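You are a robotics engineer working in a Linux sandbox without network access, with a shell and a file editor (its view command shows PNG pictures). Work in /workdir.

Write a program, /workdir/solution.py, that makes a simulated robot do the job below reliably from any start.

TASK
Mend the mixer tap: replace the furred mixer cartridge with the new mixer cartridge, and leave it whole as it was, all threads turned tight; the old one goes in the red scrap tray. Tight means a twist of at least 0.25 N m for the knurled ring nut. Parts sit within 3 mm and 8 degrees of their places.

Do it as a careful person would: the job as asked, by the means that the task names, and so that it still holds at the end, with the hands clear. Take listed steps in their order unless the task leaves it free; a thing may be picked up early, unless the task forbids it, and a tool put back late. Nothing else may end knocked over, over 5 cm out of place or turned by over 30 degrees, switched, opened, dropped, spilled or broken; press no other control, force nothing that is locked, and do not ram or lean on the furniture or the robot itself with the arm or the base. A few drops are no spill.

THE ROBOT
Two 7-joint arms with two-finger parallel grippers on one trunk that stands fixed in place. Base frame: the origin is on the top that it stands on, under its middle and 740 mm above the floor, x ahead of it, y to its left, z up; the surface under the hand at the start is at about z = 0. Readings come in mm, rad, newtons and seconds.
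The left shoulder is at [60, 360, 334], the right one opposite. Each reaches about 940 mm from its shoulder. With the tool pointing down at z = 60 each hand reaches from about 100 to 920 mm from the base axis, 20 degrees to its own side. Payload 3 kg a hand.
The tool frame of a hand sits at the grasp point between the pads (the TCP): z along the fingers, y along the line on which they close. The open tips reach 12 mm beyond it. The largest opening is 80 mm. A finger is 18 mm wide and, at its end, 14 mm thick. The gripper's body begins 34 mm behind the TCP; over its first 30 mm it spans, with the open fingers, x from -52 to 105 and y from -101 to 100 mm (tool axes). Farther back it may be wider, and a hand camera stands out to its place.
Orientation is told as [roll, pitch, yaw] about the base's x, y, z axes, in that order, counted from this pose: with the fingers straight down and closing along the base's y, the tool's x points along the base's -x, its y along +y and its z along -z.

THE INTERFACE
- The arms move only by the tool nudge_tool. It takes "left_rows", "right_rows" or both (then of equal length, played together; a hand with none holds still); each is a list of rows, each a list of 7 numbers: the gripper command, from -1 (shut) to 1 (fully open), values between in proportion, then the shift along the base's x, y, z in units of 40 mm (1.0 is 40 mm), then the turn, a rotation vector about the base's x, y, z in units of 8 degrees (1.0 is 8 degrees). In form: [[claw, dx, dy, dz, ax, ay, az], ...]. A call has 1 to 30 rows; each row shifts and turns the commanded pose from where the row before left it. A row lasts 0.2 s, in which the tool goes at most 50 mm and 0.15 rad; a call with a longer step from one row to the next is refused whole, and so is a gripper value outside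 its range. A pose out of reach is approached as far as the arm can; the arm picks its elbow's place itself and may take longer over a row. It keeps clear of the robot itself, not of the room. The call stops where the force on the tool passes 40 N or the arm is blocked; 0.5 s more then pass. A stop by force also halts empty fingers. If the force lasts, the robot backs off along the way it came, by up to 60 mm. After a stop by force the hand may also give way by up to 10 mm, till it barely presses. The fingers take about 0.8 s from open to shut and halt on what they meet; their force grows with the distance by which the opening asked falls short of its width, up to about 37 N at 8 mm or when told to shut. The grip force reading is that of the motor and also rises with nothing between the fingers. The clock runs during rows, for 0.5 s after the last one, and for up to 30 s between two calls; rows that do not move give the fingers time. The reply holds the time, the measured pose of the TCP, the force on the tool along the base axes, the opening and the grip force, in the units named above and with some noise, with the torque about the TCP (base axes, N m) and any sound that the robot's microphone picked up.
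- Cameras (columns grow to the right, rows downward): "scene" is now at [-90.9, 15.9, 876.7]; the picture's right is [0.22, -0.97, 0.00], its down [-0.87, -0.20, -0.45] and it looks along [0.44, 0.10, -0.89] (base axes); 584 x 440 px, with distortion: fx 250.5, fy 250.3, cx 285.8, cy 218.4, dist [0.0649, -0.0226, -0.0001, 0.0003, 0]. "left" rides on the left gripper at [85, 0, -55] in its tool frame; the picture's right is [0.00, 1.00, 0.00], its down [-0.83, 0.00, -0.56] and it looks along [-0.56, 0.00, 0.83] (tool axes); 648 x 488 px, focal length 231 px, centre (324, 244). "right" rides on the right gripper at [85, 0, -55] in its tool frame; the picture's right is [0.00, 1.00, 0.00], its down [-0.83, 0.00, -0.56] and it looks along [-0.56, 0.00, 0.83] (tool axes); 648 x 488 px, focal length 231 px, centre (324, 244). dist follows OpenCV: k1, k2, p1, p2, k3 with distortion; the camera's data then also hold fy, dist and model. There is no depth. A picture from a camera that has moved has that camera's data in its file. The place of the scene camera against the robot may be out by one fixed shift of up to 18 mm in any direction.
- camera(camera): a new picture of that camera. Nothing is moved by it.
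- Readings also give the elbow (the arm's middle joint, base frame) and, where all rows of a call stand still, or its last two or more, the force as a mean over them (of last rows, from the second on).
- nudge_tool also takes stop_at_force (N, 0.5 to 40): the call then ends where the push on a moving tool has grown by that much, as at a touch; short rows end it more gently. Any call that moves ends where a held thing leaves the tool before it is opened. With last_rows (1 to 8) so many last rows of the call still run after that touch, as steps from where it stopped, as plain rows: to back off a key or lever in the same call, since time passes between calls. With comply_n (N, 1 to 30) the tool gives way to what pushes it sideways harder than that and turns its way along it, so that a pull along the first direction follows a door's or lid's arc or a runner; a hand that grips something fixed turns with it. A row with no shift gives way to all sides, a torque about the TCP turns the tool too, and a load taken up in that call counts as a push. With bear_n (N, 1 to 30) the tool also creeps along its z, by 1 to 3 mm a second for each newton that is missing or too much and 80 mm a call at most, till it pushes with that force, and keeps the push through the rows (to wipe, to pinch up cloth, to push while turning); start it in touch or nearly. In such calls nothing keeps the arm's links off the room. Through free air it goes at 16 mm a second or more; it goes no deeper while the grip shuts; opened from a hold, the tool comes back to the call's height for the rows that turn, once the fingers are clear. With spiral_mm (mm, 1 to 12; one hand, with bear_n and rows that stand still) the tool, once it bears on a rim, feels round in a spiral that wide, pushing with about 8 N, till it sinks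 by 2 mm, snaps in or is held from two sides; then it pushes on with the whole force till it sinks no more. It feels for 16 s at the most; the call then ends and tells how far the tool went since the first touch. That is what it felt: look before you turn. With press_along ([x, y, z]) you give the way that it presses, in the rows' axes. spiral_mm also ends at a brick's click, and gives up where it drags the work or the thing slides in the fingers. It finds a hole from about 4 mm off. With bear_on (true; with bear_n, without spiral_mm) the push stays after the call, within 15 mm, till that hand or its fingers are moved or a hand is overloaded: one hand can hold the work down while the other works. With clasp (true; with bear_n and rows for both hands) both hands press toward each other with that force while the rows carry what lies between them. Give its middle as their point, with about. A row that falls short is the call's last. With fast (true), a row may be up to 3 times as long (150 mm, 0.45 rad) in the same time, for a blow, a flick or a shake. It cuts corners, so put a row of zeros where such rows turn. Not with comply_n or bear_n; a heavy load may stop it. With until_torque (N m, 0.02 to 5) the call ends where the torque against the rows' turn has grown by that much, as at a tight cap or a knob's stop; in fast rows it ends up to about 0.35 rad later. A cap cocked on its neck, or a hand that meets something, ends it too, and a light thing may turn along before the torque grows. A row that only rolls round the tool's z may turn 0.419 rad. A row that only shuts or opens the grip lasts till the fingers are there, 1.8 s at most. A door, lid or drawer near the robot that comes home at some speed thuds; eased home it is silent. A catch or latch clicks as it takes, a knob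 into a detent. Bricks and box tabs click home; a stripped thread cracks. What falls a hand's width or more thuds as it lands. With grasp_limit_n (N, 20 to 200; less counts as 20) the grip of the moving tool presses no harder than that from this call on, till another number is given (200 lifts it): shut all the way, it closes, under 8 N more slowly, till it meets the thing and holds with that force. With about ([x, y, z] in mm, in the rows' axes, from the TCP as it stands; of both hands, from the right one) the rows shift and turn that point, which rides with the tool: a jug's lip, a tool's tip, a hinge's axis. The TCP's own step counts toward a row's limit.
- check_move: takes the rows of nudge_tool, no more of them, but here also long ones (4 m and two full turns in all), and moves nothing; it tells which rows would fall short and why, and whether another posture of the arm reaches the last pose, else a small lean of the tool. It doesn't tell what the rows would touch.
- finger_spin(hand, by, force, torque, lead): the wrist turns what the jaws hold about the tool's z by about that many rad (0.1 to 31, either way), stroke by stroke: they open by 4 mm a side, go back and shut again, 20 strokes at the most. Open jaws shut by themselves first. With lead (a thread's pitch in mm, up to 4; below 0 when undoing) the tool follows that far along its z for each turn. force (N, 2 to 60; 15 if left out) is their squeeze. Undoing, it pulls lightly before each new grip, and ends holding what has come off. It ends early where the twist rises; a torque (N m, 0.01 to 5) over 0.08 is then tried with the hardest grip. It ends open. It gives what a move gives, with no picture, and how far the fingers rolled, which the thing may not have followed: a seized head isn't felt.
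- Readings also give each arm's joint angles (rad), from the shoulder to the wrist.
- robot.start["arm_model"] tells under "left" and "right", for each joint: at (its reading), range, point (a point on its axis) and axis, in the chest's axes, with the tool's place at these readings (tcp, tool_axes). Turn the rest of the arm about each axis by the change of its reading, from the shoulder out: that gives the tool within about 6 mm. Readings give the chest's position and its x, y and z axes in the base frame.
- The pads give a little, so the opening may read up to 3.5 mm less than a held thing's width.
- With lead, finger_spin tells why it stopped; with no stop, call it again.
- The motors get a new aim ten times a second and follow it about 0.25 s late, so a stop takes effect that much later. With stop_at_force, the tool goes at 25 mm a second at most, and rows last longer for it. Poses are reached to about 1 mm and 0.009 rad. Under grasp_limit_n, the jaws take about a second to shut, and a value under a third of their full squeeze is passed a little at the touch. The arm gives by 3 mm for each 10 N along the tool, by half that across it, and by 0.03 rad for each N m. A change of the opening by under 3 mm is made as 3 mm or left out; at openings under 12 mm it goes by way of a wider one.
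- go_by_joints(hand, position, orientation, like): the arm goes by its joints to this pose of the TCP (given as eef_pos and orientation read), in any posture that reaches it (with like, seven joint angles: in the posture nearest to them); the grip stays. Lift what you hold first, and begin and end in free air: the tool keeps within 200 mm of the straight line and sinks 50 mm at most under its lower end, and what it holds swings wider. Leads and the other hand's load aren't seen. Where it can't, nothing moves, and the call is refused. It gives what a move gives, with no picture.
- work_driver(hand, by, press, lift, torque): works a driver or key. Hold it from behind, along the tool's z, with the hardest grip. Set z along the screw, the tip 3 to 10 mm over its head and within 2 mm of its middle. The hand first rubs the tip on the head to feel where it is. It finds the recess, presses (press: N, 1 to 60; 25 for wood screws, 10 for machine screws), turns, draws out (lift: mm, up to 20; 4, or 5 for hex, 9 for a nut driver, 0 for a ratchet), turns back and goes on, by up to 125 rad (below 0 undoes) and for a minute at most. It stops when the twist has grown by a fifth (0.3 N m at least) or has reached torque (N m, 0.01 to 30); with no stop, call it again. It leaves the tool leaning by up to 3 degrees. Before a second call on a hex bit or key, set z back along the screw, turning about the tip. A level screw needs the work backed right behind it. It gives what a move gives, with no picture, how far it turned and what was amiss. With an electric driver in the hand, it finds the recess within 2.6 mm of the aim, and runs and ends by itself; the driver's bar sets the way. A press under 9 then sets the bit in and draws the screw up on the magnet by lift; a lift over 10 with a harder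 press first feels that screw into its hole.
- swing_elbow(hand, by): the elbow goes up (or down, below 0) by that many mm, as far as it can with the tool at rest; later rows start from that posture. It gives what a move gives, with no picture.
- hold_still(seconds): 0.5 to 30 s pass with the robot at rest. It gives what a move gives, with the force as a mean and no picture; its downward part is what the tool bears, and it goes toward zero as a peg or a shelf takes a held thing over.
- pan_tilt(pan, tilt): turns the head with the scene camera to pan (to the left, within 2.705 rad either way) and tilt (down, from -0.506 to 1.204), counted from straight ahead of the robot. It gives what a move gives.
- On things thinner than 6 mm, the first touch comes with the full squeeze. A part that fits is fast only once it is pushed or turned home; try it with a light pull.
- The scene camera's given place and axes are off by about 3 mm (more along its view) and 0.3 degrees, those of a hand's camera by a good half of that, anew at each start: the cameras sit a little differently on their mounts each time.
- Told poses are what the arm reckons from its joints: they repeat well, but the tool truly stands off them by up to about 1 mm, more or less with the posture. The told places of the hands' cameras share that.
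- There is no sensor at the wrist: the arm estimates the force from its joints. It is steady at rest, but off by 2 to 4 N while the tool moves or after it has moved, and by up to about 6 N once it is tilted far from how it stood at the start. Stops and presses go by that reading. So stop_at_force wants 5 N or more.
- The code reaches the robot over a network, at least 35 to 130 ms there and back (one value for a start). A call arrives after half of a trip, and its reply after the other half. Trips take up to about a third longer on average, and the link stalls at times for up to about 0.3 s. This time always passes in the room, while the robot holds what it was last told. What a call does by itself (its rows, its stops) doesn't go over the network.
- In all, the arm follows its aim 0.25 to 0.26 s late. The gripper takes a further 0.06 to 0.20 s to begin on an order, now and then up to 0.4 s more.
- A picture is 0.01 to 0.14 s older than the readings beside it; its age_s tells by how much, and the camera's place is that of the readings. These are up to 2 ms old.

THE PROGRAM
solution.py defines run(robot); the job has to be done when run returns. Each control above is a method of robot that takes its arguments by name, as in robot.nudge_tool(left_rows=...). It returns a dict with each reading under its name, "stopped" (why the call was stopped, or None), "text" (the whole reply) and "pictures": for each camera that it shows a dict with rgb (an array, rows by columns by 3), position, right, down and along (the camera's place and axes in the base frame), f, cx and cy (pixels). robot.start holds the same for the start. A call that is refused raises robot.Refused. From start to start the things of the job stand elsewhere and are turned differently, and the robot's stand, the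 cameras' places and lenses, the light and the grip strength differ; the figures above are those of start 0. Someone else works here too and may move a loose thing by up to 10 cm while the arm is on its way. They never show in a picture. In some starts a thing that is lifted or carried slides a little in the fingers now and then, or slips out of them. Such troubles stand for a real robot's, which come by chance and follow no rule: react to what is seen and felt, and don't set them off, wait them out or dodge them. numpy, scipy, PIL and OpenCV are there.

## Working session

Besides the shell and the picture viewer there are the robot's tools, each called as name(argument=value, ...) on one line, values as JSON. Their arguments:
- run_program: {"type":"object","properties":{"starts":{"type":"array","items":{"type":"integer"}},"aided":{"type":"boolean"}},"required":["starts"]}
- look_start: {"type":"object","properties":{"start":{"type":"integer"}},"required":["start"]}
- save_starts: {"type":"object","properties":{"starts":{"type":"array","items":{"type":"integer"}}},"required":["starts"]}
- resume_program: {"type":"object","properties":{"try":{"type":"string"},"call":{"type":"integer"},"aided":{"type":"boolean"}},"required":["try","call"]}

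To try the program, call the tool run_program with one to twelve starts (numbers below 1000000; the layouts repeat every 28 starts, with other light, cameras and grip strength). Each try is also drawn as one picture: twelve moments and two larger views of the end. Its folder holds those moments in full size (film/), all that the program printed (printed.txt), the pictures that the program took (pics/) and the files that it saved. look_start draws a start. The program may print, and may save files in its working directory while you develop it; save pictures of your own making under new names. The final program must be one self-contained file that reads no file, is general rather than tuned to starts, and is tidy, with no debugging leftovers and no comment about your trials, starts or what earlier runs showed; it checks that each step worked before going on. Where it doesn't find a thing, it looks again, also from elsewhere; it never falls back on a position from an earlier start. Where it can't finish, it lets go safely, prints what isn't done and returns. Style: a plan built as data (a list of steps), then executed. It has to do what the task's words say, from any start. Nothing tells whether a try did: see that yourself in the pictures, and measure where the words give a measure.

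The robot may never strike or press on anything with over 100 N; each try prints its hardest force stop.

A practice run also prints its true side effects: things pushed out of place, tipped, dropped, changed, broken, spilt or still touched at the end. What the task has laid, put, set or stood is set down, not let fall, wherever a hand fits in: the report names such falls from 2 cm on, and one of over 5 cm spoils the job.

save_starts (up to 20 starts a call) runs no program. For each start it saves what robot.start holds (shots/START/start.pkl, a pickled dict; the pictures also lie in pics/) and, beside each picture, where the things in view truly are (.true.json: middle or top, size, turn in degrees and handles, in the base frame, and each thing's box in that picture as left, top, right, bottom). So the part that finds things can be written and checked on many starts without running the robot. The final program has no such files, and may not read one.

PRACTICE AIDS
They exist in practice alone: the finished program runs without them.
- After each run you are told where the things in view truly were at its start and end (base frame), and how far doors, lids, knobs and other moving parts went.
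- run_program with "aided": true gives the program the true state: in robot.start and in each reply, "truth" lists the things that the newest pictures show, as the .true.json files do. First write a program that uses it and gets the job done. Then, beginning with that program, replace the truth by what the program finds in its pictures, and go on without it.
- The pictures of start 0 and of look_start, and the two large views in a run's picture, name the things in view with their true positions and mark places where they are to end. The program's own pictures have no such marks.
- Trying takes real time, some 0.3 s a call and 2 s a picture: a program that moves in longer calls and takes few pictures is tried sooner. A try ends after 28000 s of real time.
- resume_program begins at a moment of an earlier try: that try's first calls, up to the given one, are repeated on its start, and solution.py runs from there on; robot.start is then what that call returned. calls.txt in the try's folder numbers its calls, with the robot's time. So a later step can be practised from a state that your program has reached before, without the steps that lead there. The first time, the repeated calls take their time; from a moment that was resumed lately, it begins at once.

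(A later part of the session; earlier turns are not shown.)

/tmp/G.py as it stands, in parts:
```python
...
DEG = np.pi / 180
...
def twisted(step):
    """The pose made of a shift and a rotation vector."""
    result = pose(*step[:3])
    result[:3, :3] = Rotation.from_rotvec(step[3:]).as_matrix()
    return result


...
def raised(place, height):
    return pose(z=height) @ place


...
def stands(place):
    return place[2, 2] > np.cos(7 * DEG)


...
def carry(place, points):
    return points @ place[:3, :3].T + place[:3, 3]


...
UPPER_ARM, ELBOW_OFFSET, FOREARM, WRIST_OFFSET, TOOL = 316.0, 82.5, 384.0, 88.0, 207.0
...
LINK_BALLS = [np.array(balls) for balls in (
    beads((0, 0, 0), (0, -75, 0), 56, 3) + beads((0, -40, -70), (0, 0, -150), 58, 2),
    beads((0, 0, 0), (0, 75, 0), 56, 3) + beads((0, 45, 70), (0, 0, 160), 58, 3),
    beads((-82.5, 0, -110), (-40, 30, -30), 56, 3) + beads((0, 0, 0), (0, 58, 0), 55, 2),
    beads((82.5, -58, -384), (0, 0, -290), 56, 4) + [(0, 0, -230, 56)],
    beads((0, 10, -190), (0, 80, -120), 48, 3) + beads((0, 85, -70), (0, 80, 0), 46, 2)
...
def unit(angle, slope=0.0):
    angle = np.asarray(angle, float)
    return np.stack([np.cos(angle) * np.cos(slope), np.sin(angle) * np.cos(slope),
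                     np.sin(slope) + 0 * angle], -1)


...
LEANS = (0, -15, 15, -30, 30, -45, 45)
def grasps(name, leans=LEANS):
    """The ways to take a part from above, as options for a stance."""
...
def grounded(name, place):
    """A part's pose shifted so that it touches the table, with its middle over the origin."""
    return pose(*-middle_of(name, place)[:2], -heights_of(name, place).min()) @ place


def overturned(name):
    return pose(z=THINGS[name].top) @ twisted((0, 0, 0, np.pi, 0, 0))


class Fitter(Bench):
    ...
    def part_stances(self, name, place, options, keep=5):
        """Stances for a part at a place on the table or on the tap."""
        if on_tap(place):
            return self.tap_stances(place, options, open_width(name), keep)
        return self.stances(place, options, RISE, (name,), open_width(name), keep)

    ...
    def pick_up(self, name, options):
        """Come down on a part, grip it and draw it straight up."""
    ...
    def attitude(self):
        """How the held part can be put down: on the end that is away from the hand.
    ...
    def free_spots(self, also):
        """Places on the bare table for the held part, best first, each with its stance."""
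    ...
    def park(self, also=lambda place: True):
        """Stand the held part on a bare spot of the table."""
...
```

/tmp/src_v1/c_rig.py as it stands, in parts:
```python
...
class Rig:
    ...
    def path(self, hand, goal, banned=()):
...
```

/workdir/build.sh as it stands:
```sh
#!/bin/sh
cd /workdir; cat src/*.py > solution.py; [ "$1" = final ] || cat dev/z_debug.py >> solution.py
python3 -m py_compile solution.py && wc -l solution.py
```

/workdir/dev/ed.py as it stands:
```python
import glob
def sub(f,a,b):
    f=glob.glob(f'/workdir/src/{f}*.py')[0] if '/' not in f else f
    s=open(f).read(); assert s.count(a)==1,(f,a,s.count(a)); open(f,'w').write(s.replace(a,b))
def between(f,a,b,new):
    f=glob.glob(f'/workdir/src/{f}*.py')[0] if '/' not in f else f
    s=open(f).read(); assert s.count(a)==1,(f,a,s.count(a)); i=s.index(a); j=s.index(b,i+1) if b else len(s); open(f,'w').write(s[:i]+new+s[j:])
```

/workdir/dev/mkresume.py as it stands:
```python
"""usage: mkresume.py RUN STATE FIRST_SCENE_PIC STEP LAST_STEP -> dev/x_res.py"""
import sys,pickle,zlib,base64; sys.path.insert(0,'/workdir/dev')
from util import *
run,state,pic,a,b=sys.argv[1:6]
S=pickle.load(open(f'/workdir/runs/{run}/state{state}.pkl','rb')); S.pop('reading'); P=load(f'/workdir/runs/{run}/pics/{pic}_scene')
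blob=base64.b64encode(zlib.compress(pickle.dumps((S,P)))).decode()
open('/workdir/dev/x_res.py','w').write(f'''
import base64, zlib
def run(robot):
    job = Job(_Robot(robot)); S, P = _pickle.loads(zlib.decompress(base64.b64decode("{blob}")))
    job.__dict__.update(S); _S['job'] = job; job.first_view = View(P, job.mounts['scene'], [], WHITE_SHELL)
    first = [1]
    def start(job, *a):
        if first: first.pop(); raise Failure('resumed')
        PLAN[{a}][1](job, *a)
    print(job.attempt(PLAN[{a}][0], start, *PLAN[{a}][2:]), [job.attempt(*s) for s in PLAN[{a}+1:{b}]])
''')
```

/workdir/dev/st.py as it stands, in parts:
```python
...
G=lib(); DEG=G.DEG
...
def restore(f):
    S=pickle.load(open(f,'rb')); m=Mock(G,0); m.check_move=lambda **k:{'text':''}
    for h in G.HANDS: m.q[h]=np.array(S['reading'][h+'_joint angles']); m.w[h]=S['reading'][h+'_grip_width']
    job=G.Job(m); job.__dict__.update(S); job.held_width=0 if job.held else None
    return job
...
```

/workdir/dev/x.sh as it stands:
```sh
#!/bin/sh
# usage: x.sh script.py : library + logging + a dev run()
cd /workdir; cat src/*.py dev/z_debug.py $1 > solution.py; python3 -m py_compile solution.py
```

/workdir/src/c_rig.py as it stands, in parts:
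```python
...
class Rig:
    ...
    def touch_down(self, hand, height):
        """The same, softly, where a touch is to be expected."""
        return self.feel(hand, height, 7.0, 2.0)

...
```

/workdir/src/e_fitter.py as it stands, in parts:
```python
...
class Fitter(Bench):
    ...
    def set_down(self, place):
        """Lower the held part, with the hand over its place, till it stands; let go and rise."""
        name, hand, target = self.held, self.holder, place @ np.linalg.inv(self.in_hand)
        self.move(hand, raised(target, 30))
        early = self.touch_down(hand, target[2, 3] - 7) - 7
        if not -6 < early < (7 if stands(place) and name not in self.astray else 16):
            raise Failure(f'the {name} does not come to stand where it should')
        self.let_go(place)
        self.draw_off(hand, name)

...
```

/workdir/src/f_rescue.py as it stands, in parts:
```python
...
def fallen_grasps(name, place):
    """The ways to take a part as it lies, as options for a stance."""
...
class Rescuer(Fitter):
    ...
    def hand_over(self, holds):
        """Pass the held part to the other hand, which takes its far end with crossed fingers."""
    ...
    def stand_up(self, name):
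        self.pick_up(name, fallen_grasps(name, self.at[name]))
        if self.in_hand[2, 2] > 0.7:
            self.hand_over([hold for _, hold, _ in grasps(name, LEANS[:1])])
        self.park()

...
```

```bash
cd /workdir; grep -v -E "^      (fit|search)" runs/051_start1021/log.txt | grep -v -E "PIC|go_by" | head -24 | cut -c1-190; python dev/mkresume.py 049_start1021 2 010 6 7 && sh dev/x.sh dev/x_res.py
```

```text
#1 nudge r g24 d[0. 0. 0.] r[0. 0. 0.] n1  -> t352.6 p[233.   93.1 215.2] o[   0.06   -0.23 -169.88] F[ 1.1 -0.6 -0.5] M0.11 w24.0  
>> recover old cartridge
    get_to True right side 30 lean 0 merit 101 at [232.4 93.1 70.0 h0.0 t0.0] 0.1s
    get_to True right side -90 lean 0 merit 96 at [232.4 93.1 70.0 h0.0 t0.0] 0.1s
    get_to True right side 180 lean 0 merit 95 at [232.4 93.1 70.0 h0.0 t0.0] 0.1s
    match [237.4 78.5 112.4 h96.4 t73.9] up0.28 score 1.33 31.2s
    examine near [232.4 93.1 70.0 h0.0 t0.0] -> [237.4 78.5 112.4 h96.4 t73.9] up0.28 score 1.33 35.4s
>> pick_up old cartridge
    get_to True right side 14 lean 70 merit -43 at [237.4 78.5 112.4 h96.4 t73.9] 0.1s
    sight [237.4 78.5 112.4 h96.4 t73.9] moved 0.0  0.0s
#15 nudge r g48 d[  0.     0.   -56.11] r[0. 0. 0.] n15 stop_at_force=9.0 -> t406.6 p[219.5 125.3 160. ] o[  0.    -3.78 -69.21] F[2.1 0.8 1.7] M0.15 w48.0  
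    sight [237.4 78.5 112.4 h96.4 t73.9] moved 0.0  0.0s
#17 nudge r g48 d[  0.     0.   -28.15] r[0. 0. 0.] n8 stop_at_force=9.0 -> t408.8 p[219.5 125.3 132.1] o[ -0.11  -3.78 -69.21] F[ 2.  -0.6  0.9] M0.17 w48.0  
#18 nudge r g0 d[0. 0. 0.] r[0. 0. 0.] n1  -> t410.0 p[219.4 125.3 132.1] o[ -0.11  -3.78 -69.21] F[ 1.8 -0.6  1. ] M0.16 w22.6  
#19 nudge r g0 d[ 0.    0.   14.75] r[0. 0. 0.] n4  -> t411.3 p[219.4 124.9 146.8] o[ -0.11  -3.78 -69.21] F[ 4.8 -0.4 -0.8] M0.1 w22.6  
#20 nudge r g0 d[ 0.    0.   55.05] r[0. 0. 0.] n3  -> t412.5 p[219.5 125.1 202.4] o[ -0.11  -3.72 -69.21] F[ 2.7 -0.8 -0.5] M0.24 w22.6  
>> park
    get_to True right side 134 lean 70 merit -2 at [480.0 -110.0 0.0 h0.0 t0.0] 1.4s
    sight_held in hand [-48.47   0.91  21.57]  0.5s
>> set_down
#26 nudge r g0 d[ -2.06   0.24 -40.68] r[ 0.01  0.01 -0.03] n3  -> t442.2 p[ 481.3 -113.6   82.8] o[  0.29  70.19 -45.32] F[ 2.5  1.2 -1.7] M0.07 w22.6  
#27 nudge r g0 d[  0.     0.   -36.88] r[0. 0. 0.] n19 stop_at_force=7.0 -> t446.4 p[ 481.4 -113.6   53. ] o[  0.11  70.19 -45.49] F[0.8 1.6 0.3] M-0.05 w22.6  STOP stopped in row 18 (right 
#28 nudge r g0 d[ 0.    0.   -7.08] r[0. 0. 0.] n4 stop_at_force=7.0 -> t447.7 p[ 481.8 -113.7   53. ] o[  0.    70.19 -45.61] F[1.1 2.7 0.1] M0.03 w22.6  STOP stopped in row 3 (right hand):
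#29 nudge r g48 d[0. 0. 0.] r[0. 0. 0.] n1  -> t448.9 p[ 481.8 -113.7   52.9] o[  0.    70.19 -45.61] F[ 1.   3.1 -0.9] M0.02 w47.7  
```

resume_program(try="049_start1021", call=316)

```text
start 1021: the program ran to its end; ended at 1449 s after 257 calls; force stops 0; side effects: none; picture: runs/052_start1021/film.png
truly, at the start (base frame, mm): mixer tap middle [203.0, 89.0, 53.0], turned -80.0 degrees; new mixer cartridge middle [234.0, 318.0, 44.0], turned -110.0 degrees; tap lever middle [203.0, 89.0, 150.0], turned -80.0 degrees; chrome shroud middle [231.0, 94.0, 109.0], turned -80.0 degrees; red scrap tray top [248.0, -119.0, 4.0], turned -100.0 degrees; leaflet middle [470.0, 184.0, 133.0], turned -92.0 degrees
truly, at the end (base frame, mm): mixer tap middle [204.0, 89.0, 53.0], turned -80.0 degrees; new mixer cartridge middle [234.0, 318.0, 44.0], turned -110.0 degrees; stop ring middle [500.0, -229.0, 5.0], turned -90.0 degrees; tap lever middle [384.0, -144.0, 18.0], turned -150.0 degrees; knurled ring nut middle [539.0, -308.0, 9.0], turned -105.0 degrees; chrome shroud middle [420.0, -268.0, 16.0], turned -150.0 degrees; furred mixer cartridge middle [247.0, -117.0, 44.0], turned -145.0 degrees; red scrap tray top [248.0, -119.0, 4.0], turned -100.0 degrees; red scrap tray middle [248.0, -119.0, 15.0], turned -100.0 degrees; purple face cloth middle [347.0, -433.0, 18.0], its own corners [[353.0, -424.0, 3.0], [462.0, -379.0, 3.0], [301.0, -505.0, 3.0], [203.0, -389.0, 4.0]], 34% lying open; leaflet middle [470.0, 184.0, 133.0], turned -92.0 degrees
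Trying to put the furred cartridge in the scrap tray: resumed.
Trying to put the furred cartridge in the scrap tray: the old cartridge has left the fingers.
Trying to put the furred cartridge in the scrap tray: the old cartridge has left the fingers.
True []
```

```bash
cd /workdir; grep -v -E "^      (fit|search)" runs/052_start1021/log.txt | grep -v -E "PIC|go_by|get_to True.*lean 0 |    match" | cut -c1-210 | head -90
```

```text
>> recover old cartridge
    examine near [232.4 93.1 70.0 h0.0 t0.0] -> [198.6 43.4 24.9 h-123.3 t86.2] up0.07 score 0.90 37.5s
#17 pan_t r  -> t868.2 p[ -50.5 -664.2  779.9] o[ -0.11   0.11 -64.29] F[ 0.8 -1.2 -0.5] M0.12 w24.0  
    examine near [200.0 190.0 0.0 h0.0 t0.0] -> [254.5 244.2 17.1 h-29.7 t88.6] up-0.02 score 1.56 20.3s
>> pick_up old cartridge
    get_to True right side -112 lean 80 merit -154 at [254.5 244.2 17.1 h-29.7 t88.6] 0.1s
    sight [254.5 244.2 17.1 h-29.7 t88.6] moved 0.0  0.0s
#34 nudge r g48 d[  0.     0.   -76.83] r[0. 0. 0.] n20 stop_at_force=9.0 -> t915.3 p[243.8 231.2  55.5] o[  9.97 -11.12  46.58] F[0.  0.9 0.3] M0.13 w48.0  
    sight [254.5 244.2 17.1 h-29.7 t88.6] moved 0.0  0.0s
#36 nudge r g48 d[-0.   -0.11 -0.68] r[ 0.14  0.05 -0.05] n1  -> t916.2 p[243.7 231.   54.7] o[ 10.31 -11.4   46.58] F[-1.   0.   1.8] M0.11 w48.0  
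#37 nudge r g48 d[  0.     0.   -33.18] r[0. 0. 0.] n9 stop_at_force=9.0 -> t918.6 p[243.4 230.7  21.8] o[ 10.31 -11.52  46.58] F[-0.5 -1.2  0.2] M0.11 w48.0  
#38 nudge r g0 d[0. 0. 0.] r[0. 0. 0.] n1  -> t920.0 p[243.5 230.6  21.7] o[ 10.31 -11.52  46.58] F[-0.5 -1.1  0.3] M0.1 w33.8  
#39 nudge r g0 d[ 0.    0.   14.82] r[0. 0. 0.] n4  -> t921.4 p[243.1 230.2  35.8] o[ 10.31 -11.4   46.58] F[ 0.9 -0.7 -3.1] M-0.09 w33.8  
#40 nudge r g0 d[ 0.    0.   55.72] r[0. 0. 0.] n3  -> t922.5 p[243.6 230.5  92.6] o[ 10.31 -11.52  46.47] F[ 1.3 -1.1 -0.7] M-0.02 w33.8  
>> park
FAILED Failure('the old cartridge has left the fingers') ['recover:1877', 'stand_up:1858', 'park:1575', 'get_to:1111', 'reach:1101', 'travel:1076', 'glide:1059', 'call:843']
#42 nudge r g24 d[0. 0. 0.] r[0. 0. 0.] n1  -> t931.6 p[332.2 200.3 209.8] o[  9.   -10.89  36.73] F[ 0.7 -2.   0.7] M0.2 w24.0  
>> recover old cartridge
    examine near [348.1 211.3 0.0 h0.0 t0.0] -> [281.0 198.3 16.8 h107.7 t89.7] up-0.01 score 1.51 14.6s
>> pick_up old cartridge
    get_to True right side 100 lean 90 merit -120 at [281.0 198.3 16.8 h107.7 t89.7] 0.0s
    sight [281.0 198.3 16.8 h107.7 t89.7] moved 0.0  0.0s
#55 nudge r g48 d[  0.     0.   -76.78] r[0. 0. 0.] n20 stop_at_force=9.0 -> t968.7 p[326.8 222.4  55.8] o[ 0.11  0.23 27.73] F[ 2.3 -0.8  2.1] M0.2 w48.0  
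    sight [281.0 198.3 16.8 h107.7 t89.7] moved 0.0  0.0s
#57 nudge r g48 d[ 0.11  0.17 -1.58] r[-0.09  0.03  0.14] n1  -> t969.5 p[326.5 222.4  54.3] o[ 0.11  0.23 28.19] F[ 1.9 -0.9  2.3] M0.18 w48.0  
#58 nudge r g48 d[ 0.29  0.17 -0.05] r[-0.09  0.03 -0.13] n1  -> t970.3 p[327.9 223.6  54.6] o[ 0.11  0.23 28.19] F[ 2.1 -1.6  1.5] M0.17 w48.0  
#59 nudge r g48 d[-0.55 -0.55 -0.23] r[-0.09  0.03 -0.13] n1  -> t971.0 p[326.9 222.5  54.4] o[-0.4   0.4  27.73] F[4.5 0.2 0.7] M0.19 w48.0  
#60 nudge r g48 d[ 0.05  0.11 -0.11] r[0.23 0.08 0.14] n1  -> t971.8 p[326.8 222.6  54.4] o[-0.4   0.4  27.73] F[4.5 0.2 0.6] M0.18 w48.0  
#61 nudge r g48 d[  0.     0.   -32.91] r[0. 0. 0.] n9 stop_at_force=9.0 -> t974.2 p[327.  222.9  20.3] o[ 0.    0.29 28.19] F[ 1.2 -2.4  1.1] M0.17 w48.0  
#62 nudge r g0 d[0. 0. 0.] r[0. 0. 0.] n1  -> t975.3 p[326.9 222.8  20.3] o[ 0.    0.29 28.19] F[ 1.3 -2.4  1.2] M0.18 w22.6  
#63 nudge r g0 d[ 0.    0.   16.19] r[0. 0. 0.] n5  -> t976.9 p[326.6 222.8  36.4] o[ 0.    0.23 28.19] F[ 1.5  0.4 -2.8] M0.08 w22.6  
#64 nudge r g0 d[ 0.    0.   55.09] r[0. 0. 0.] n3  -> t978.0 p[326.8 222.5  91.8] o[ 0.    0.29 28.19] F[ 2.  -0.4 -0.3] M0.22 w22.6  
>> park
    get_to True right side -50 lean 42 merit -27 at [480.0 -110.0 0.0 h0.0 t0.0] 0.7s
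    sight_held in hand [53.6   0.58  2.97]  0.5s
>> set_down
#71 nudge r g0 d[ -0.59   0.84 -39.52] r[-0.14  0.1  -0.02] n2  -> t1003.8 p[ 475.2 -104.3   84.4] o[  0.11 -41.88 130.52] F[4.  0.4 0.4] M0.2 w22.6  
#72 nudge r g0 d[  0.     0.   -36.92] r[0. 0. 0.] n19 stop_at_force=7.0 -> t1008.6 p[ 475.7 -103.7   49.3] o[  0.   -41.77 130.52] F[ 0.9 -1.1  1.6] M-0.08 w22.6  STOP stopped in row 19 (right hand): the force
#73 nudge r g0 d[ 0.    0.   -1.82] r[0. 0. 0.] n1 stop_at_force=7.0 -> t1009.3 p[ 475.8 -103.7   49.2] o[  0.06 -41.77 130.52] F[ 0.3 -1.2  4.2] M-0.1 w22.6  
#74 nudge r g48 d[0. 0. 0.] r[0. 0. 0.] n1  -> t1010.5 p[ 474.7 -103.7   46.8] o[  0.06 -41.77 130.52] F[ 2.4 -1.3  0.6] M-0.01 w47.7  
#75 nudge r g48 d[  0.   0. 110.] r[0. 0. 0.] n6  -> t1012.3 p[ 474.7 -104.1  157. ] o[  0.06 -41.71 130.41] F[ 0.  -1.3  0. ] M-0.15 w47.7  
    sight [499.0 -132.4 16.4 h-150.0 t48.0] moved 0.0  0.0s
    examine near [499.0 -132.4 0.0 h0.0 t0.0] -> [494.3 -125.2 16.9 h-153.2 t89.3] up-0.01 score 1.46 12.5s
>> pick_up old cartridge
    get_to True left side -77 lean 70 merit -170 at [494.3 -125.2 16.9 h-153.2 t89.3] 0.4s
    sight [494.3 -125.2 16.9 h-153.2 t89.3] moved 0.0  0.0s
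#95 nudge l g48 d[  0.     0.   -76.79] r[0. 0. 0.] n20 stop_at_force=9.0 -> t1055.7 p[ 485.  -114.3   55.9] o[  0.17  19.42 -50.08] F[-0.1  3.1 -0.5] M0.08 w48.0  
    sight [494.3 -125.2 16.9 h-153.2 t89.3] moved 0.0  0.0s
#97 nudge l g48 d[ 0.12  0.08 -1.59] r[-0.13  0.02 -0.15] n1  -> t1056.5 p[ 485.3 -114.3   54.2] o[ -0.06  19.02 -50.59] F[1.4 2.4 0.5] M0.03 w48.0  
#98 nudge l g48 d[  0.     0.   -32.74] r[0. 0. 0.] n9 stop_at_force=9.0 -> t1058.9 p[ 485.  -114.1   21.6] o[  0.    19.14 -50.59] F[ 0.4  2.6 -0.6] M0.08 w48.0  
#99 nudge l g0 d[0. 0. 0.] r[0. 0. 0.] n1  -> t1060.3 p[ 485.  -114.1   21.6] o[  0.    19.14 -50.59] F[ 0.5  2.7 -0.5] M0.08 w36.8  
#100 nudge l g0 d[ 0.    0.   14.86] r[0. 0. 0.] n4  -> t1061.7 p[ 485.4 -114.    36.4] o[  0.    19.14 -50.59] F[ 1.2  2.8 -1.4] M0.06 w36.8  
#101 nudge l g0 d[ 0.    0.   55.06] r[0. 0. 0.] n3  -> t1062.9 p[ 485.4 -113.9   91.5] o[  0.    19.08 -50.48] F[ 1.   3.1 -2.9] M0.03 w36.8  
>> park
#102 nudge l g0 d[-103.56  -86.6     2.76] r[0.26 0.29 3.74] n7  -> t1065.5 p[ 381.6 -200.4   93.7] o[  0.    19.48 -47.1 ] F[ 0.8  3.5 -0.3] M-0.02 w36.8  
#103 nudge l g0 d[-103.56  -86.6     0.  ] r[0.26 0.29 3.74] n7  -> t1067.4 p[ 278.1 -287.1   94. ] o[ -0.11  19.77 -43.43] F[ 1.2  2.5 -0.6] M0.03 w36.8  
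    get_to True left side 137 lean 20 merit 24 at [260.0 -270.0 0.0 h0.0 t0.0] 0.1s
    sight_held in hand [-14.91   2.56  -0.6 ]  0.4s
>> set_down
#106 nudge l g0 d[ -0.76  -1.9  -40.06] r[0.05 0.02 0.23] n3  -> t1069.2 p[ 277.  -289.4   54.5] o[ -0.11  19.88 -42.91] F[ 0.8  2.3 -1. ] M0.01 w36.8  
#107 nudge l g0 d[  0.     0.   -37.56] r[0. 0. 0.] n19 stop_at_force=7.0 -> t1073.8 p[ 277.6 -290.1   22.1] o[ -0.11  19.88 -42.91] F[-0.4  2.5  0.9] M-0.07 w36.8  STOP stopped in row 19 (left hand): the force
#108 nudge l g0 d[ 0.    0.   -5.16] r[0. 0. 0.] n3 stop_at_force=7.0 -> t1075.1 p[ 278.3 -290.5   22.1] o[ -0.11  19.88 -42.91] F[1.1 3.3 0.8] M-0.03 w36.8  STOP stopped in row 3 (left hand): the force on the 
#109 nudge l g48 d[0. 0. 0.] r[0. 0. 0.] n1  -> t1076.0 p[ 277.1 -289.4   21.9] o[ -0.11  19.88 -42.8 ] F[ 0.4  2.7 -0.3] M-0.07 w47.7  
#110 nudge l g48 d[  0.   0. 110.] r[0. 0. 0.] n6  -> t1077.8 p[ 277.5 -289.   131.8] o[ -0.11  19.88 -42.8 ] F[ 0.8  2.8 -0.8] M-0.15 w47.7  
    sight [289.0 -296.8 19.4 h-145.6 t90.0] moved 0.0  0.0s
    examine near [289.0 -296.8 0.0 h0.0 t0.0] -> [288.6 -300.2 17.7 h-141.5 t89.3] up0.01 score 1.13 39.7s
    examine near [260.3 -272.7 0.0 h0.0 t0.0] -> [289.2 -300.2 18.1 h-142.1 t89.8] up0.00 score 1.27 21.1s
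#147 pan_t r  -> t1198.4 p[ -50.1 -664.9  779.5] o[  0.11   0.06 -64.11] F[ 2.  -2.3  1.6] M0.16 w47.7  
    examine near [280.0 -300.0 0.0 h0.0 t0.0] -> [289.2 -300.2 18.4 h-115.4 t88.1] up-0.03 score 1.29 24.0s
>> pick_up old cartridge
    get_to True left side -106 lean 90 merit -51 at [289.2 -300.2 18.4 h-115.4 t88.1] 0.1s
    sight [289.2 -300.2 18.4 h-115.4 t88.1] moved 0.0  0.0s
#165 nudge l g48 d[  0.     0.   -76.13] r[0. 0. 0.] n20 stop_at_force=9.0 -> t1248.2 p[ 249.7 -266.2   55.9] o[ -0.11  -1.78 -41.08] F[2.4 0.2 0.2] M0.01 w47.7  
    sight [289.2 -300.2 18.4 h-115.4 t88.1] moved 0.0  0.0s
#167 nudge l g48 d[  0.     0.   -34.17] r[0. 0. 0.] n9 stop_at_force=9.0 -> t1250.7 p[ 249.8 -265.9   21.5] o[ -0.11  -1.78 -41.08] F[1.7 1.6 0.1] M-0.08 w47.7  
#168 nudge l g0 d[0. 0. 0.] r[0. 0. 0.] n1  -> t1251.9 p[ 249.7 -265.9   21.4] o[ -0.11  -1.78 -41.08] F[1.6 1.7 0. ] M-0.09 w22.6  
#169 nudge l g0 d[ 0.    0.   15.33] r[0. 0. 0.] n4  -> t1254.2 p[ 249.7 -266.4   38.8] o[ -0.11  -1.78 -41.08] F[ 1.2  0.7 -0.3] M-0.13 w0.0  STOP stopped in row 4 (left hand): the held thing left the tool; th
FAILED Failure('the old cartridge has left the fingers') ['recover:1877', 'stand_up:1855', 'pick_up:1484', '<genexpr>:1484', 'step:876', 'call:843']
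#170 nudge l g24 d[0. 0. 0.] r[0. 0. 0.] n1  -> t1255.3 p[ 249.7 -266.4   38.8] o[ -0.11  -1.78 -41.08] F[ 1.6  0.4 -0.8] M-0.13 w24.0  
#171 nudge l g24 d[ 0.   0.  91.2] r[0. 0. 0.] n5  -> t1256.9 p[ 249.2 -265.9  129.6] o[ -0.11  -1.78 -41.08] F[1.3 1.8 0.1] M-0.21 w24.0  
>> recover old cartridge
    examine near [289.1 -300.8 0.0 h0.0 t0.0] -> [295.1 -311.6 18.5 h-175.8 t89.7] up-0.00 score 1.17 26.9s
    examine near [264.9 -286.2 0.0 h0.0 t0.0] -> [295.2 -311.8 15.3 h-178.2 t87.2] up0.05 score 1.41 16.1s
>> pick_up old cartridge
    get_to True left side -42 lean 90 merit -15 at [295.2 -311.8 15.3 h-178.2 t87.2] 0.1s
    sight [295.2 -311.8 15.3 h-178.2 t87.2] moved 0.0  0.0s
#194 nudge l g48 d[  0.     0.   -78.51] r[0. 0. 0.] n20 stop_at_force=9.0 -> t1327.0 p[ 255.5 -278.6   54.6] o[  0.23   2.69 -40.22] F[ 1.   1.6 -1.1] M0.04 w48.0  
    sight [295.2 -311.8 15.3 h-178.2 t87.2] moved 0.0  0.0s
#196 nudge l g48 d[ 0.14  0.13 -0.18] r[-0.05  0.16 -0.03] n1  -> t1327.9 p[ 255.6 -278.7   54.8] o[ -0.11   3.09 -40.16] F[ 1.6  1.9 -0.4] M-0.01 w48.0  
#197 nudge l g48 d[ 0.08  0.19 -0.3 ] r[-0.05 -0.16 -0.07] n1  -> t1328.7 p[ 255.5 -278.6   54.6] o[ -0.11   3.09 -40.16] F[ 1.5  1.8 -0.3] M-0.01 w48.0  
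```

```bash
cd /workdir && cat > /tmp/e.py <<'E'
import sys; sys.path.insert(0,'/workdir/dev')
from ed import *
between('e_',"""        A cartridge that is not held by its upper end""","""    def free_spots""",
'''        A cartridge that would topple from there is laid flat.
        """
        def tilted(tilt):
            return raised(grounded(self.held, twisted((0, 0, 0, *tilt * axis)) @ end), 4)

        place = end = overturned(self.held) if self.in_hand[2, 2] > 0.1 else np.eye(4)
        axis = unit(np.arctan2(*(end[:2, :3] @ self.in_hand[2, :3])[::-1]) + np.pi / 2)
        balls = np.vstack([LINK_BALLS[-1], (0, 0, -TOOL, 105)])
        for tilt in np.arange(8, 90, 4) * DEG:
            centres = carry(place @ np.linalg.inv(self.in_hand), balls[:, :3])
            if (centres[:, 2] - balls[:, 3]).min() > 9:
                break
            place = tilted(tilt)
        topples = 'cartridge' in self.held and place[2, 2] < np.cos(26 * DEG)
        return tilted(np.pi / 2) if topples else place

''')
between('f_',"""    def stand_up(self, name):""","""    def recover""",
'''    def stand_up(self, name):
        """Stand a fallen part on the table, or first lay it where it can be taken better."""
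        def handy(place):
            options = [option for option in fallen_grasps(name, place) if option[2] > -20]
            return abs(place[2, 2]) > 0.1 or self.part_stances(name, place, options, 1)

        self.pick_up(name, fallen_grasps(name, self.at[name]))
        if self.in_hand[2, 2] > 0.7 and 'cartridge' not in name:
            self.hand_over([hold for _, hold, _ in grasps(name, LEANS[:1])])
        self.park(handy)

''')
E
python /tmp/e.py; sed -i "s/ > 0.7 and 'cartridge' not in name:/ > 0.7:/" src/f_rescue.py; ./build.sh; cat > /tmp/q.py <<'E'
import sys; sys.path.insert(0,'/workdir/dev')
from st import *
d='/workdir/runs/049_start1021/'
job=restore(d+'state3.pkl'); name='old cartridge'; p=job.at.pop(name)
seen=set()
for hand,hold,b in G.fallen_grasps(name,p):
    if hand=='left': continue
    job.held,job.holder,job.in_hand,job.held_width=name,hand,np.linalg.inv(hold),23
    a=job.attitude(); T=a@hold; key=(round(np.degrees(np.arccos(-hold[2,2]))),hold[2,3]>35,round(hold[2,0],1)>0,round(np.degrees(np.arccos(a[2,2]))))
    if key not in seen: seen.add(key); print(key,round(b),'tool tilt',round(np.degrees(np.arccos(-T[2,2]))),'y z',round(T[2,1],2),'tcp z',round(T[2,3]))
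def handy(place):
    options = [option for option in G.fallen_grasps(name, place) if option[2] > -20]
    return abs(place[2, 2]) > 0.1 or job.part_stances(name, place, options, 1)
for hand,hold,b in G.fallen_grasps(name,p)[::-23][:7]:
    job.held,job.holder,job.in_hand,job.held_width=name,hand,np.linalg.inv(hold),23
    t=time.time(); r=next(job.free_spots(handy),None); print(hand,round(b),r and (r[0][:2,3],round(r[1].merit)),round(time.time()-t,1))
E
OMP_NUM_THREADS=1 python /tmp/q.py
```

```text
2207 solution.py
(40, np.True_, np.True_, 0) -30 tool tilt 40 y z 0.0 tcp z 56
(40, np.True_, np.False_, 0) -109 tool tilt 40 y z -0.0 tcp z 56
(55, np.True_, np.True_, 0) -15 tool tilt 55 y z 0.0 tcp z 55
(55, np.True_, np.False_, 8) -94 tool tilt 47 y z -0.0 tcp z 61
(70, np.True_, np.True_, 0) 0 tool tilt 70 y z 0.0 tcp z 54
(70, np.True_, np.False_, 24) -79 tool tilt 46 y z -0.0 tcp z 61
(80, np.True_, np.True_, 8) -10 tool tilt 72 y z -0.0 tcp z 59
(80, np.True_, np.False_, 90) -89 tool tilt 10 y z 0.0 tcp z 26
(90, np.True_, np.True_, 16) -20 tool tilt 74 y z -0.0 tcp z 59
(90, np.True_, np.False_, 90) -99 tool tilt 0 y z 0.0 tcp z 26
(110, np.True_, np.True_, 90) -140 tool tilt 20 y z 0.0 tcp z 26
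(110, np.True_, np.False_, 90) -219 tool tilt 20 y z -0.0 tcp z 26
(130, np.True_, np.True_, 90) -160 tool tilt 40 y z 0.0 tcp z 25
(130, np.True_, np.False_, 90) -239 tool tilt 40 y z -0.0 tcp z 25
(40, np.False_, np.True_, 0) -130 tool tilt 40 y z 0.0 tcp z 20
(40, np.False_, np.False_, 12) -209 tool tilt 28 y z -0.0 tcp z 27
(55, np.False_, np.True_, 8) -115 tool tilt 47 y z -0.0 tcp z 25
(55, np.False_, np.False_, 24) -194 tool tilt 31 y z -0.0 tcp z 29
(70, np.False_, np.True_, 16) -100 tool tilt 54 y z -0.0 tcp z 26
(70, np.False_, np.False_, 90) -179 tool tilt 20 y z 0.0 tcp z 26
(80, np.False_, np.True_, 24) -110 tool tilt 56 y z -0.0 tcp z 28
(80, np.False_, np.False_, 90) -189 tool tilt 10 y z 0.0 tcp z 26
(90, np.False_, np.True_, 90) -120 tool tilt 0 y z -0.0 tcp z 26
(90, np.False_, np.False_, 90) -199 tool tilt 0 y z 0.0 tcp z 26
(110, np.False_, np.True_, 90) -140 tool tilt 20 y z 0.0 tcp z 26
(110, np.False_, np.False_, 90) -219 tool tilt 20 y z -0.0 tcp z 26
(130, np.False_, np.True_, 90) -160 tool tilt 40 y z 0.0 tcp z 25
(130, np.False_, np.False_, 90) -239 tool tilt 40 y z -0.0 tcp z 25
right -309 None 2.6
right -160 (array([ 580., -170.]), 31) 5.3
right -229 (array([ 580., -170.]), 32) 4.2
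right -100 (array([ 480., -110.]), -23) 19.0
right -229 (array([ 480., -110.]), -33) 16.0
right -210 (array([ 640., -170.]), 32) 4.3
right -99 (array([ 580., -170.]), 33) 4.9
```

```bash
cd /workdir && cat > /tmp/e.py <<'E'
import sys; sys.path.insert(0,'/workdir/dev')
from ed import *
sub('e_',"""        early = self.touch_down(hand, target[2, 3] - 7) - 7
        if not -6 < early < (7 if stands(place) and name not in self.astray else 16):
""","""        low, high = (-6, 7) if stands(place) and name not in self.astray else (-9, 16)
        early = self.touch_down(hand, target[2, 3] + low - 1) + low - 1
        if not low < early < high:
""")
E
python /tmp/e.py; ./build.sh; awk 'length>100' src/*.py
```

```text
2208 solution.py
```

run_program(starts=[1026,1027,1028,1029,1030,1031,1032,1033,1034,1035,1036,1037])

```text
start 1026: the program ran to its end; ended at 1079 s after 626 calls; force stops 0; side effects: none; picture: runs/053_start1026/film.png
truly, at the start (base frame, mm): mixer tap middle [92.0, -144.0, 53.0], turned 52.0 degrees; new mixer cartridge middle [-117.0, -177.0, 44.0], turned 33.0 degrees; tap lever middle [93.0, -145.0, 150.0], turned 52.0 degrees; chrome shroud middle [71.0, -127.0, 109.0], turned 52.0 degrees; red scrap tray top [230.0, 84.0, 4.0], turned 21.0 degrees
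truly, at the end (base frame, mm): mixer tap middle [91.0, -143.0, 53.0], turned 51.0 degrees; tap lever middle [92.0, -143.0, 150.0], turned 52.0 degrees; chrome shroud middle [70.0, -125.0, 109.0], turned 51.0 degrees; furred mixer cartridge middle [232.0, 83.0, 44.0], turned 66.0 degrees; red scrap tray top [230.0, 84.0, 4.0], turned 21.0 degrees
Trying to put the lever on: the lever is not to be seen.
Trying to put the lever on: the lever is not to be seen.
The tap is mended.

start 1027: the program ran to its end; ended at 896 s after 577 calls; force stops 0; side effects: none; picture: runs/053_start1027/film.png
truly, at the start (base frame, mm): mixer tap middle [152.0, 168.0, 53.0], turned -52.0 degrees; new mixer cartridge middle [216.0, 416.0, 44.0], turned -118.0 degrees; tap lever middle [151.0, 168.0, 150.0], turned -52.0 degrees; chrome shroud middle [174.0, 185.0, 109.0], turned -52.0 degrees; red scrap tray top [235.0, -45.0, 4.0], turned -106.0 degrees; leaflet middle [486.0, 171.0, 133.0], turned -99.0 degrees; grey spares tray middle [218.0, 416.0, 6.0], turned -118.0 degrees
truly, at the end (base frame, mm): mixer tap middle [152.0, 168.0, 53.0], turned -52.0 degrees; new mixer cartridge middle [173.0, 185.0, 114.0], turned -52.0 degrees; tap lever middle [152.0, 168.0, 150.0], turned -51.0 degrees; chrome shroud middle [174.0, 185.0, 109.0], turned -53.0 degrees; furred mixer cartridge middle [233.0, -45.0, 44.0], turned -106.0 degrees; red scrap tray top [235.0, -45.0, 4.0], turned -106.0 degrees
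The tap is mended.

start 1028: the program ran to its end; ended at 815 s after 504 calls; force stops 0; side effects: none; picture: runs/053_start1028/film.png
truly, at the start (base frame, mm): mixer tap middle [200.0, 135.0, 53.0], turned -97.0 degrees; new mixer cartridge middle [268.0, 361.0, 44.0], turned -59.0 degrees; tap lever middle [200.0, 135.0, 150.0], turned -97.0 degrees; chrome shroud middle [228.0, 131.0, 109.0], turned -97.0 degrees; red scrap tray top [234.0, -51.0, 4.0], turned -84.0 degrees; leaflet middle [464.0, 125.0, 133.0], turned -89.0 degrees; red scrap tray middle [234.0, -51.0, 15.0], turned -84.0 degrees
truly, at the end (base frame, mm): mixer tap middle [201.0, 134.0, 53.0], turned -97.0 degrees; new mixer cartridge middle [226.0, 131.0, 114.0], turned -97.0 degrees; tap lever middle [200.0, 134.0, 150.0], turned -97.0 degrees; chrome shroud middle [228.0, 131.0, 109.0], turned -97.0 degrees; furred mixer cartridge middle [233.0, -51.0, 44.0], turned -83.0 degrees; red scrap tray top [234.0, -51.0, 4.0], turned -84.0 degrees
The tap is mended.

start 1029: the program ran to its end; ended at 808 s after 502 calls; force stops 0; side effects: none; picture: runs/053_start1029/film.png
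truly, at the start (base frame, mm): mixer tap middle [204.0, 185.0, 53.0], turned -115.0 degrees; new mixer cartridge middle [257.0, 396.0, 44.0], turned -98.0 degrees; tap lever middle [203.0, 185.0, 150.0], turned -115.0 degrees; chrome shroud middle [229.0, 173.0, 109.0], turned -115.0 degrees; red scrap tray top [237.0, -58.0, 4.0], turned -59.0 degrees; leaflet middle [462.0, 311.0, 133.0], turned -96.0 degrees; grey spares tray middle [258.0, 396.0, 6.0], turned -98.0 degrees
truly, at the end (base frame, mm): mixer tap middle [204.0, 184.0, 53.0], turned -115.0 degrees; new mixer cartridge middle [227.0, 174.0, 114.0], turned -115.0 degrees; tap lever middle [203.0, 185.0, 150.0], turned -115.0 degrees; chrome shroud middle [229.0, 173.0, 109.0], turned -115.0 degrees; furred mixer cartridge middle [237.0, -58.0, 44.0], turned -149.0 degrees; red scrap tray top [237.0, -58.0, 4.0], turned -59.0 degrees
The tap is mended.

start 1030: the program ran to its end; ended at 843 s after 558 calls; force stops 0; side effects: none; picture: runs/053_start1030/film.png
truly, at the start (base frame, mm): mixer tap middle [532.0, 45.0, 53.0], turned 72.0 degrees; new mixer cartridge middle [408.0, -174.0, 44.0], turned 81.0 degrees; tap lever middle [533.0, 45.0, 150.0], turned 72.0 degrees; chrome shroud middle [506.0, 54.0, 109.0], turned 72.0 degrees; red scrap tray top [440.0, 272.0, 4.0], turned 76.0 degrees; red scrap tray middle [440.0, 272.0, 15.0], turned 76.0 degrees; purple face cloth middle [303.0, 583.0, 18.0], its own corners [[297.0, 574.0, 3.0], [188.0, 529.0, 3.0], [349.0, 655.0, 3.0], [447.0, 539.0, 4.0]], 34% lying open; grey spares tray middle [406.0, -174.0, 6.0], turned 81.0 degrees
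truly, at the end (base frame, mm): mixer tap middle [532.0, 45.0, 53.0], turned 72.0 degrees; new mixer cartridge middle [507.0, 53.0, 114.0], turned 72.0 degrees; stop ring middle [506.0, 54.0, 132.0], turned -108.0 degrees; tap lever middle [532.0, 45.0, 150.0], turned 72.0 degrees; chrome shroud middle [506.0, 54.0, 109.0], turned 72.0 degrees; furred mixer cartridge middle [442.0, 273.0, 44.0], turned 122.0 degrees; red scrap tray top [440.0, 272.0, 4.0], turned 76.0 degrees
Trying to take the stop ring off: the ring has left the fingers.
The tap is mended.

start 1031: the program ran to its end; ended at 878 s after 553 calls; force stops 0; side effects: none; picture: runs/053_start1031/film.png
truly, at the start (base frame, mm): mixer tap middle [186.0, 149.0, 53.0], turned -99.0 degrees; new mixer cartridge middle [264.0, 410.0, 44.0], turned -105.0 degrees; tap lever middle [186.0, 149.0, 150.0], turned -99.0 degrees; chrome shroud middle [213.0, 145.0, 109.0], turned -99.0 degrees; red scrap tray top [279.0, -65.0, 4.0], turned -76.0 degrees; leaflet middle [477.0, 254.0, 133.0], turned -84.0 degrees; grey spares tray middle [266.0, 409.0, 6.0], turned -105.0 degrees; red scrap tray middle [279.0, -65.0, 15.0], turned -76.0 degrees
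truly, at the end (base frame, mm): mixer tap middle [186.0, 149.0, 53.0], turned -99.0 degrees; new mixer cartridge middle [212.0, 145.0, 114.0], turned -98.0 degrees; stop ring middle [214.0, 145.0, 132.0], turned -98.0 degrees; tap lever middle [186.0, 150.0, 150.0], turned -100.0 degrees; chrome shroud middle [214.0, 145.0, 109.0], turned -98.0 degrees; furred mixer cartridge middle [278.0, -64.0, 44.0], turned -120.0 degrees; red scrap tray top [279.0, -65.0, 4.0], turned -76.0 degrees
Trying to put the new cartridge in: the fingers do not get down beside the new cartridge.
The tap is mended.

start 1032: the program ran to its end; ended at 886 s after 585 calls; force stops 0; side effects: none; picture: runs/053_start1032/film.png
truly, at the start (base frame, mm): mixer tap middle [187.0, 129.0, 53.0], turned -99.0 degrees; tap lever middle [186.0, 129.0, 150.0], turned -99.0 degrees; chrome shroud middle [214.0, 125.0, 109.0], turned -99.0 degrees; red scrap tray top [223.0, -44.0, 4.0], turned -93.0 degrees; leaflet middle [474.0, 155.0, 133.0], turned -81.0 degrees; grey spares tray middle [250.0, 401.0, 6.0], turned -116.0 degrees
truly, at the end (base frame, mm): mixer tap middle [187.0, 129.0, 53.0], turned -100.0 degrees; tap lever middle [186.0, 129.0, 150.0], turned -99.0 degrees; chrome shroud middle [214.0, 125.0, 109.0], turned -100.0 degrees; furred mixer cartridge middle [221.0, -44.0, 44.0], turned -138.0 degrees; red scrap tray top [223.0, -44.0, 4.0], turned -93.0 degrees
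Trying to put the ring nut on: the nut is not to be seen.
The tap is mended.

start 1033: the program ran to its end; ended at 1116 s after 631 calls; force stops 0; side effects: none; picture: runs/053_start1033/film.png
truly, at the start (base frame, mm): mixer tap middle [160.0, 175.0, 53.0], turned -57.0 degrees; new mixer cartridge middle [258.0, 414.0, 44.0], turned -92.0 degrees; tap lever middle [159.0, 174.0, 150.0], turned -57.0 degrees; chrome shroud middle [183.0, 190.0, 109.0], turned -57.0 degrees; red scrap tray top [278.0, -49.0, 4.0], turned -74.0 degrees; leaflet middle [461.0, 306.0, 133.0], turned -98.0 degrees; grey spares tray middle [259.0, 414.0, 6.0], turned -92.0 degrees; red scrap tray middle [278.0, -49.0, 15.0], turned -74.0 degrees
truly, at the end (base frame, mm): mixer tap middle [160.0, 174.0, 53.0], turned -57.0 degrees; new mixer cartridge middle [182.0, 188.0, 114.0], turned -56.0 degrees; stop ring middle [183.0, 189.0, 132.0], turned -55.0 degrees; tap lever middle [160.0, 174.0, 150.0], turned -57.0 degrees; chrome shroud middle [183.0, 189.0, 109.0], turned -56.0 degrees; furred mixer cartridge middle [279.0, -50.0, 44.0], turned -74.0 degrees; red scrap tray top [278.0, -49.0, 4.0], turned -74.0 degrees
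Trying to take the lever off: the lever has left the fingers.
Trying to put the new cartridge in: the new cartridge has left the fingers.
The tap is mended.

start 1034: the program ran to its end; ended at 4590 s after 1312 calls; force stops 0; side effects: none; picture: runs/053_start1034/film.png
truly, at the start (base frame, mm): mixer tap middle [120.0, 181.0, 53.0], turned -94.0 degrees; new mixer cartridge middle [245.0, 405.0, 44.0], turned -91.0 degrees; tap lever middle [119.0, 181.0, 150.0], turned -94.0 degrees; chrome shroud middle [147.0, 180.0, 109.0], turned -94.0 degrees; red scrap tray top [206.0, -28.0, 4.0], turned -63.0 degrees; leaflet middle [460.0, 231.0, 133.0], turned -77.0 degrees; grey spares tray middle [246.0, 405.0, 6.0], turned -91.0 degrees
truly, at the end (base frame, mm): mixer tap middle [120.0, 181.0, 53.0], turned -94.0 degrees; new mixer cartridge middle [245.0, 405.0, 44.0], turned -91.0 degrees; stop ring middle [148.0, 179.0, 132.0], turned -94.0 degrees; tap lever middle [81.0, 166.0, 83.0], turned 170.0 degrees; chrome shroud middle [147.0, 180.0, 109.0], turned -94.0 degrees; furred mixer cartridge middle [146.0, 180.0, 115.0], turned -94.0 degrees; red scrap tray top [206.0, -28.0, 4.0], turned -63.0 degrees
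Trying to take the lever off: the lever has left the fingers.
Trying to take the lever off: the lever is not to be found.
Trying to take the lever off: the lever is not to be found.
Trying to take the lever off: the lever is not to be found.
Trying to take the lever off: the lever is not to be found.
Trying to take the lever off: no arm can get there.
Trying to take the lever off: no arm can get there.
Trying to take the lever off: no arm can get there.
Not done: take the lever off; take the stop ring off; take the shroud off; unscrew the ring nut; put the furred cartridge in the scrap tray; find the lug of the new cartridge; put the new cartridge in; put the ring nut on; tighten the ring nut; put the shroud on; put the stop ring on; put the lever on; take the hands away

start 1035: the program ran to its end; ended at 853 s after 478 calls; force stops 0; side effects: none; picture: runs/053_start1035/film.png
truly, at the start (base frame, mm): mixer tap middle [208.0, 108.0, 53.0], turned -108.0 degrees; new mixer cartridge middle [213.0, 312.0, 44.0], turned -98.0 degrees; tap lever middle [208.0, 108.0, 150.0], turned -108.0 degrees; chrome shroud middle [234.0, 99.0, 109.0], turned -108.0 degrees; red scrap tray top [231.0, -135.0, 4.0], turned -115.0 degrees; leaflet middle [445.0, 109.0, 133.0], turned -88.0 degrees; red scrap tray middle [231.0, -135.0, 15.0], turned -115.0 degrees
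truly, at the end (base frame, mm): mixer tap middle [208.0, 107.0, 53.0], turned -108.0 degrees; tap lever middle [207.0, 108.0, 150.0], turned -108.0 degrees; chrome shroud middle [234.0, 99.0, 109.0], turned -108.0 degrees; furred mixer cartridge middle [231.0, -133.0, 44.0], turned -160.0 degrees; red scrap tray top [231.0, -135.0, 4.0], turned -115.0 degrees
The tap is mended.

start 1036: the program ran to its end; ended at 817 s after 515 calls; force stops 0; side effects: none; picture: runs/053_start1036/film.png
truly, at the start (base frame, mm): mixer tap middle [133.0, 153.0, 53.0], turned -75.0 degrees; new mixer cartridge middle [210.0, 414.0, 44.0], turned -89.0 degrees; tap lever middle [133.0, 153.0, 150.0], turned -75.0 degrees; chrome shroud middle [160.0, 160.0, 109.0], turned -75.0 degrees; red scrap tray top [223.0, -54.0, 4.0], turned -92.0 degrees; leaflet middle [451.0, 178.0, 133.0], turned -85.0 degrees
truly, at the end (base frame, mm): mixer tap middle [135.0, 153.0, 53.0], turned -76.0 degrees; new mixer cartridge middle [160.0, 158.0, 114.0], turned -74.0 degrees; stop ring middle [162.0, 159.0, 132.0], turned -74.0 degrees; tap lever middle [134.0, 151.0, 150.0], turned -74.0 degrees; chrome shroud middle [161.0, 159.0, 109.0], turned -76.0 degrees; furred mixer cartridge middle [222.0, -55.0, 44.0], turned -91.0 degrees; red scrap tray top [223.0, -54.0, 4.0], turned -92.0 degrees
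The tap is mended.

start 1037: the program ran to its end; ended at 860 s after 546 calls; force stops 0; side effects: none; picture: runs/053_start1037/film.png
truly, at the start (base frame, mm): mixer tap middle [94.0, 178.0, 53.0], turned -118.0 degrees; tap lever middle [94.0, 179.0, 150.0], turned -118.0 degrees; chrome shroud middle [119.0, 166.0, 109.0], turned -118.0 degrees; red scrap tray top [226.0, -54.0, 4.0], turned -87.0 degrees; leaflet middle [458.0, 183.0, 133.0], turned -80.0 degrees; grey spares tray middle [221.0, 407.0, 6.0], turned -80.0 degrees
truly, at the end (base frame, mm): mixer tap middle [95.0, 178.0, 53.0], turned -118.0 degrees; tap lever middle [94.0, 178.0, 150.0], turned -118.0 degrees; chrome shroud middle [119.0, 165.0, 109.0], turned -119.0 degrees; furred mixer cartridge middle [223.0, -52.0, 44.0], turned -132.0 degrees; red scrap tray top [226.0, -53.0, 4.0], turned -87.0 degrees
The tap is mended.
```

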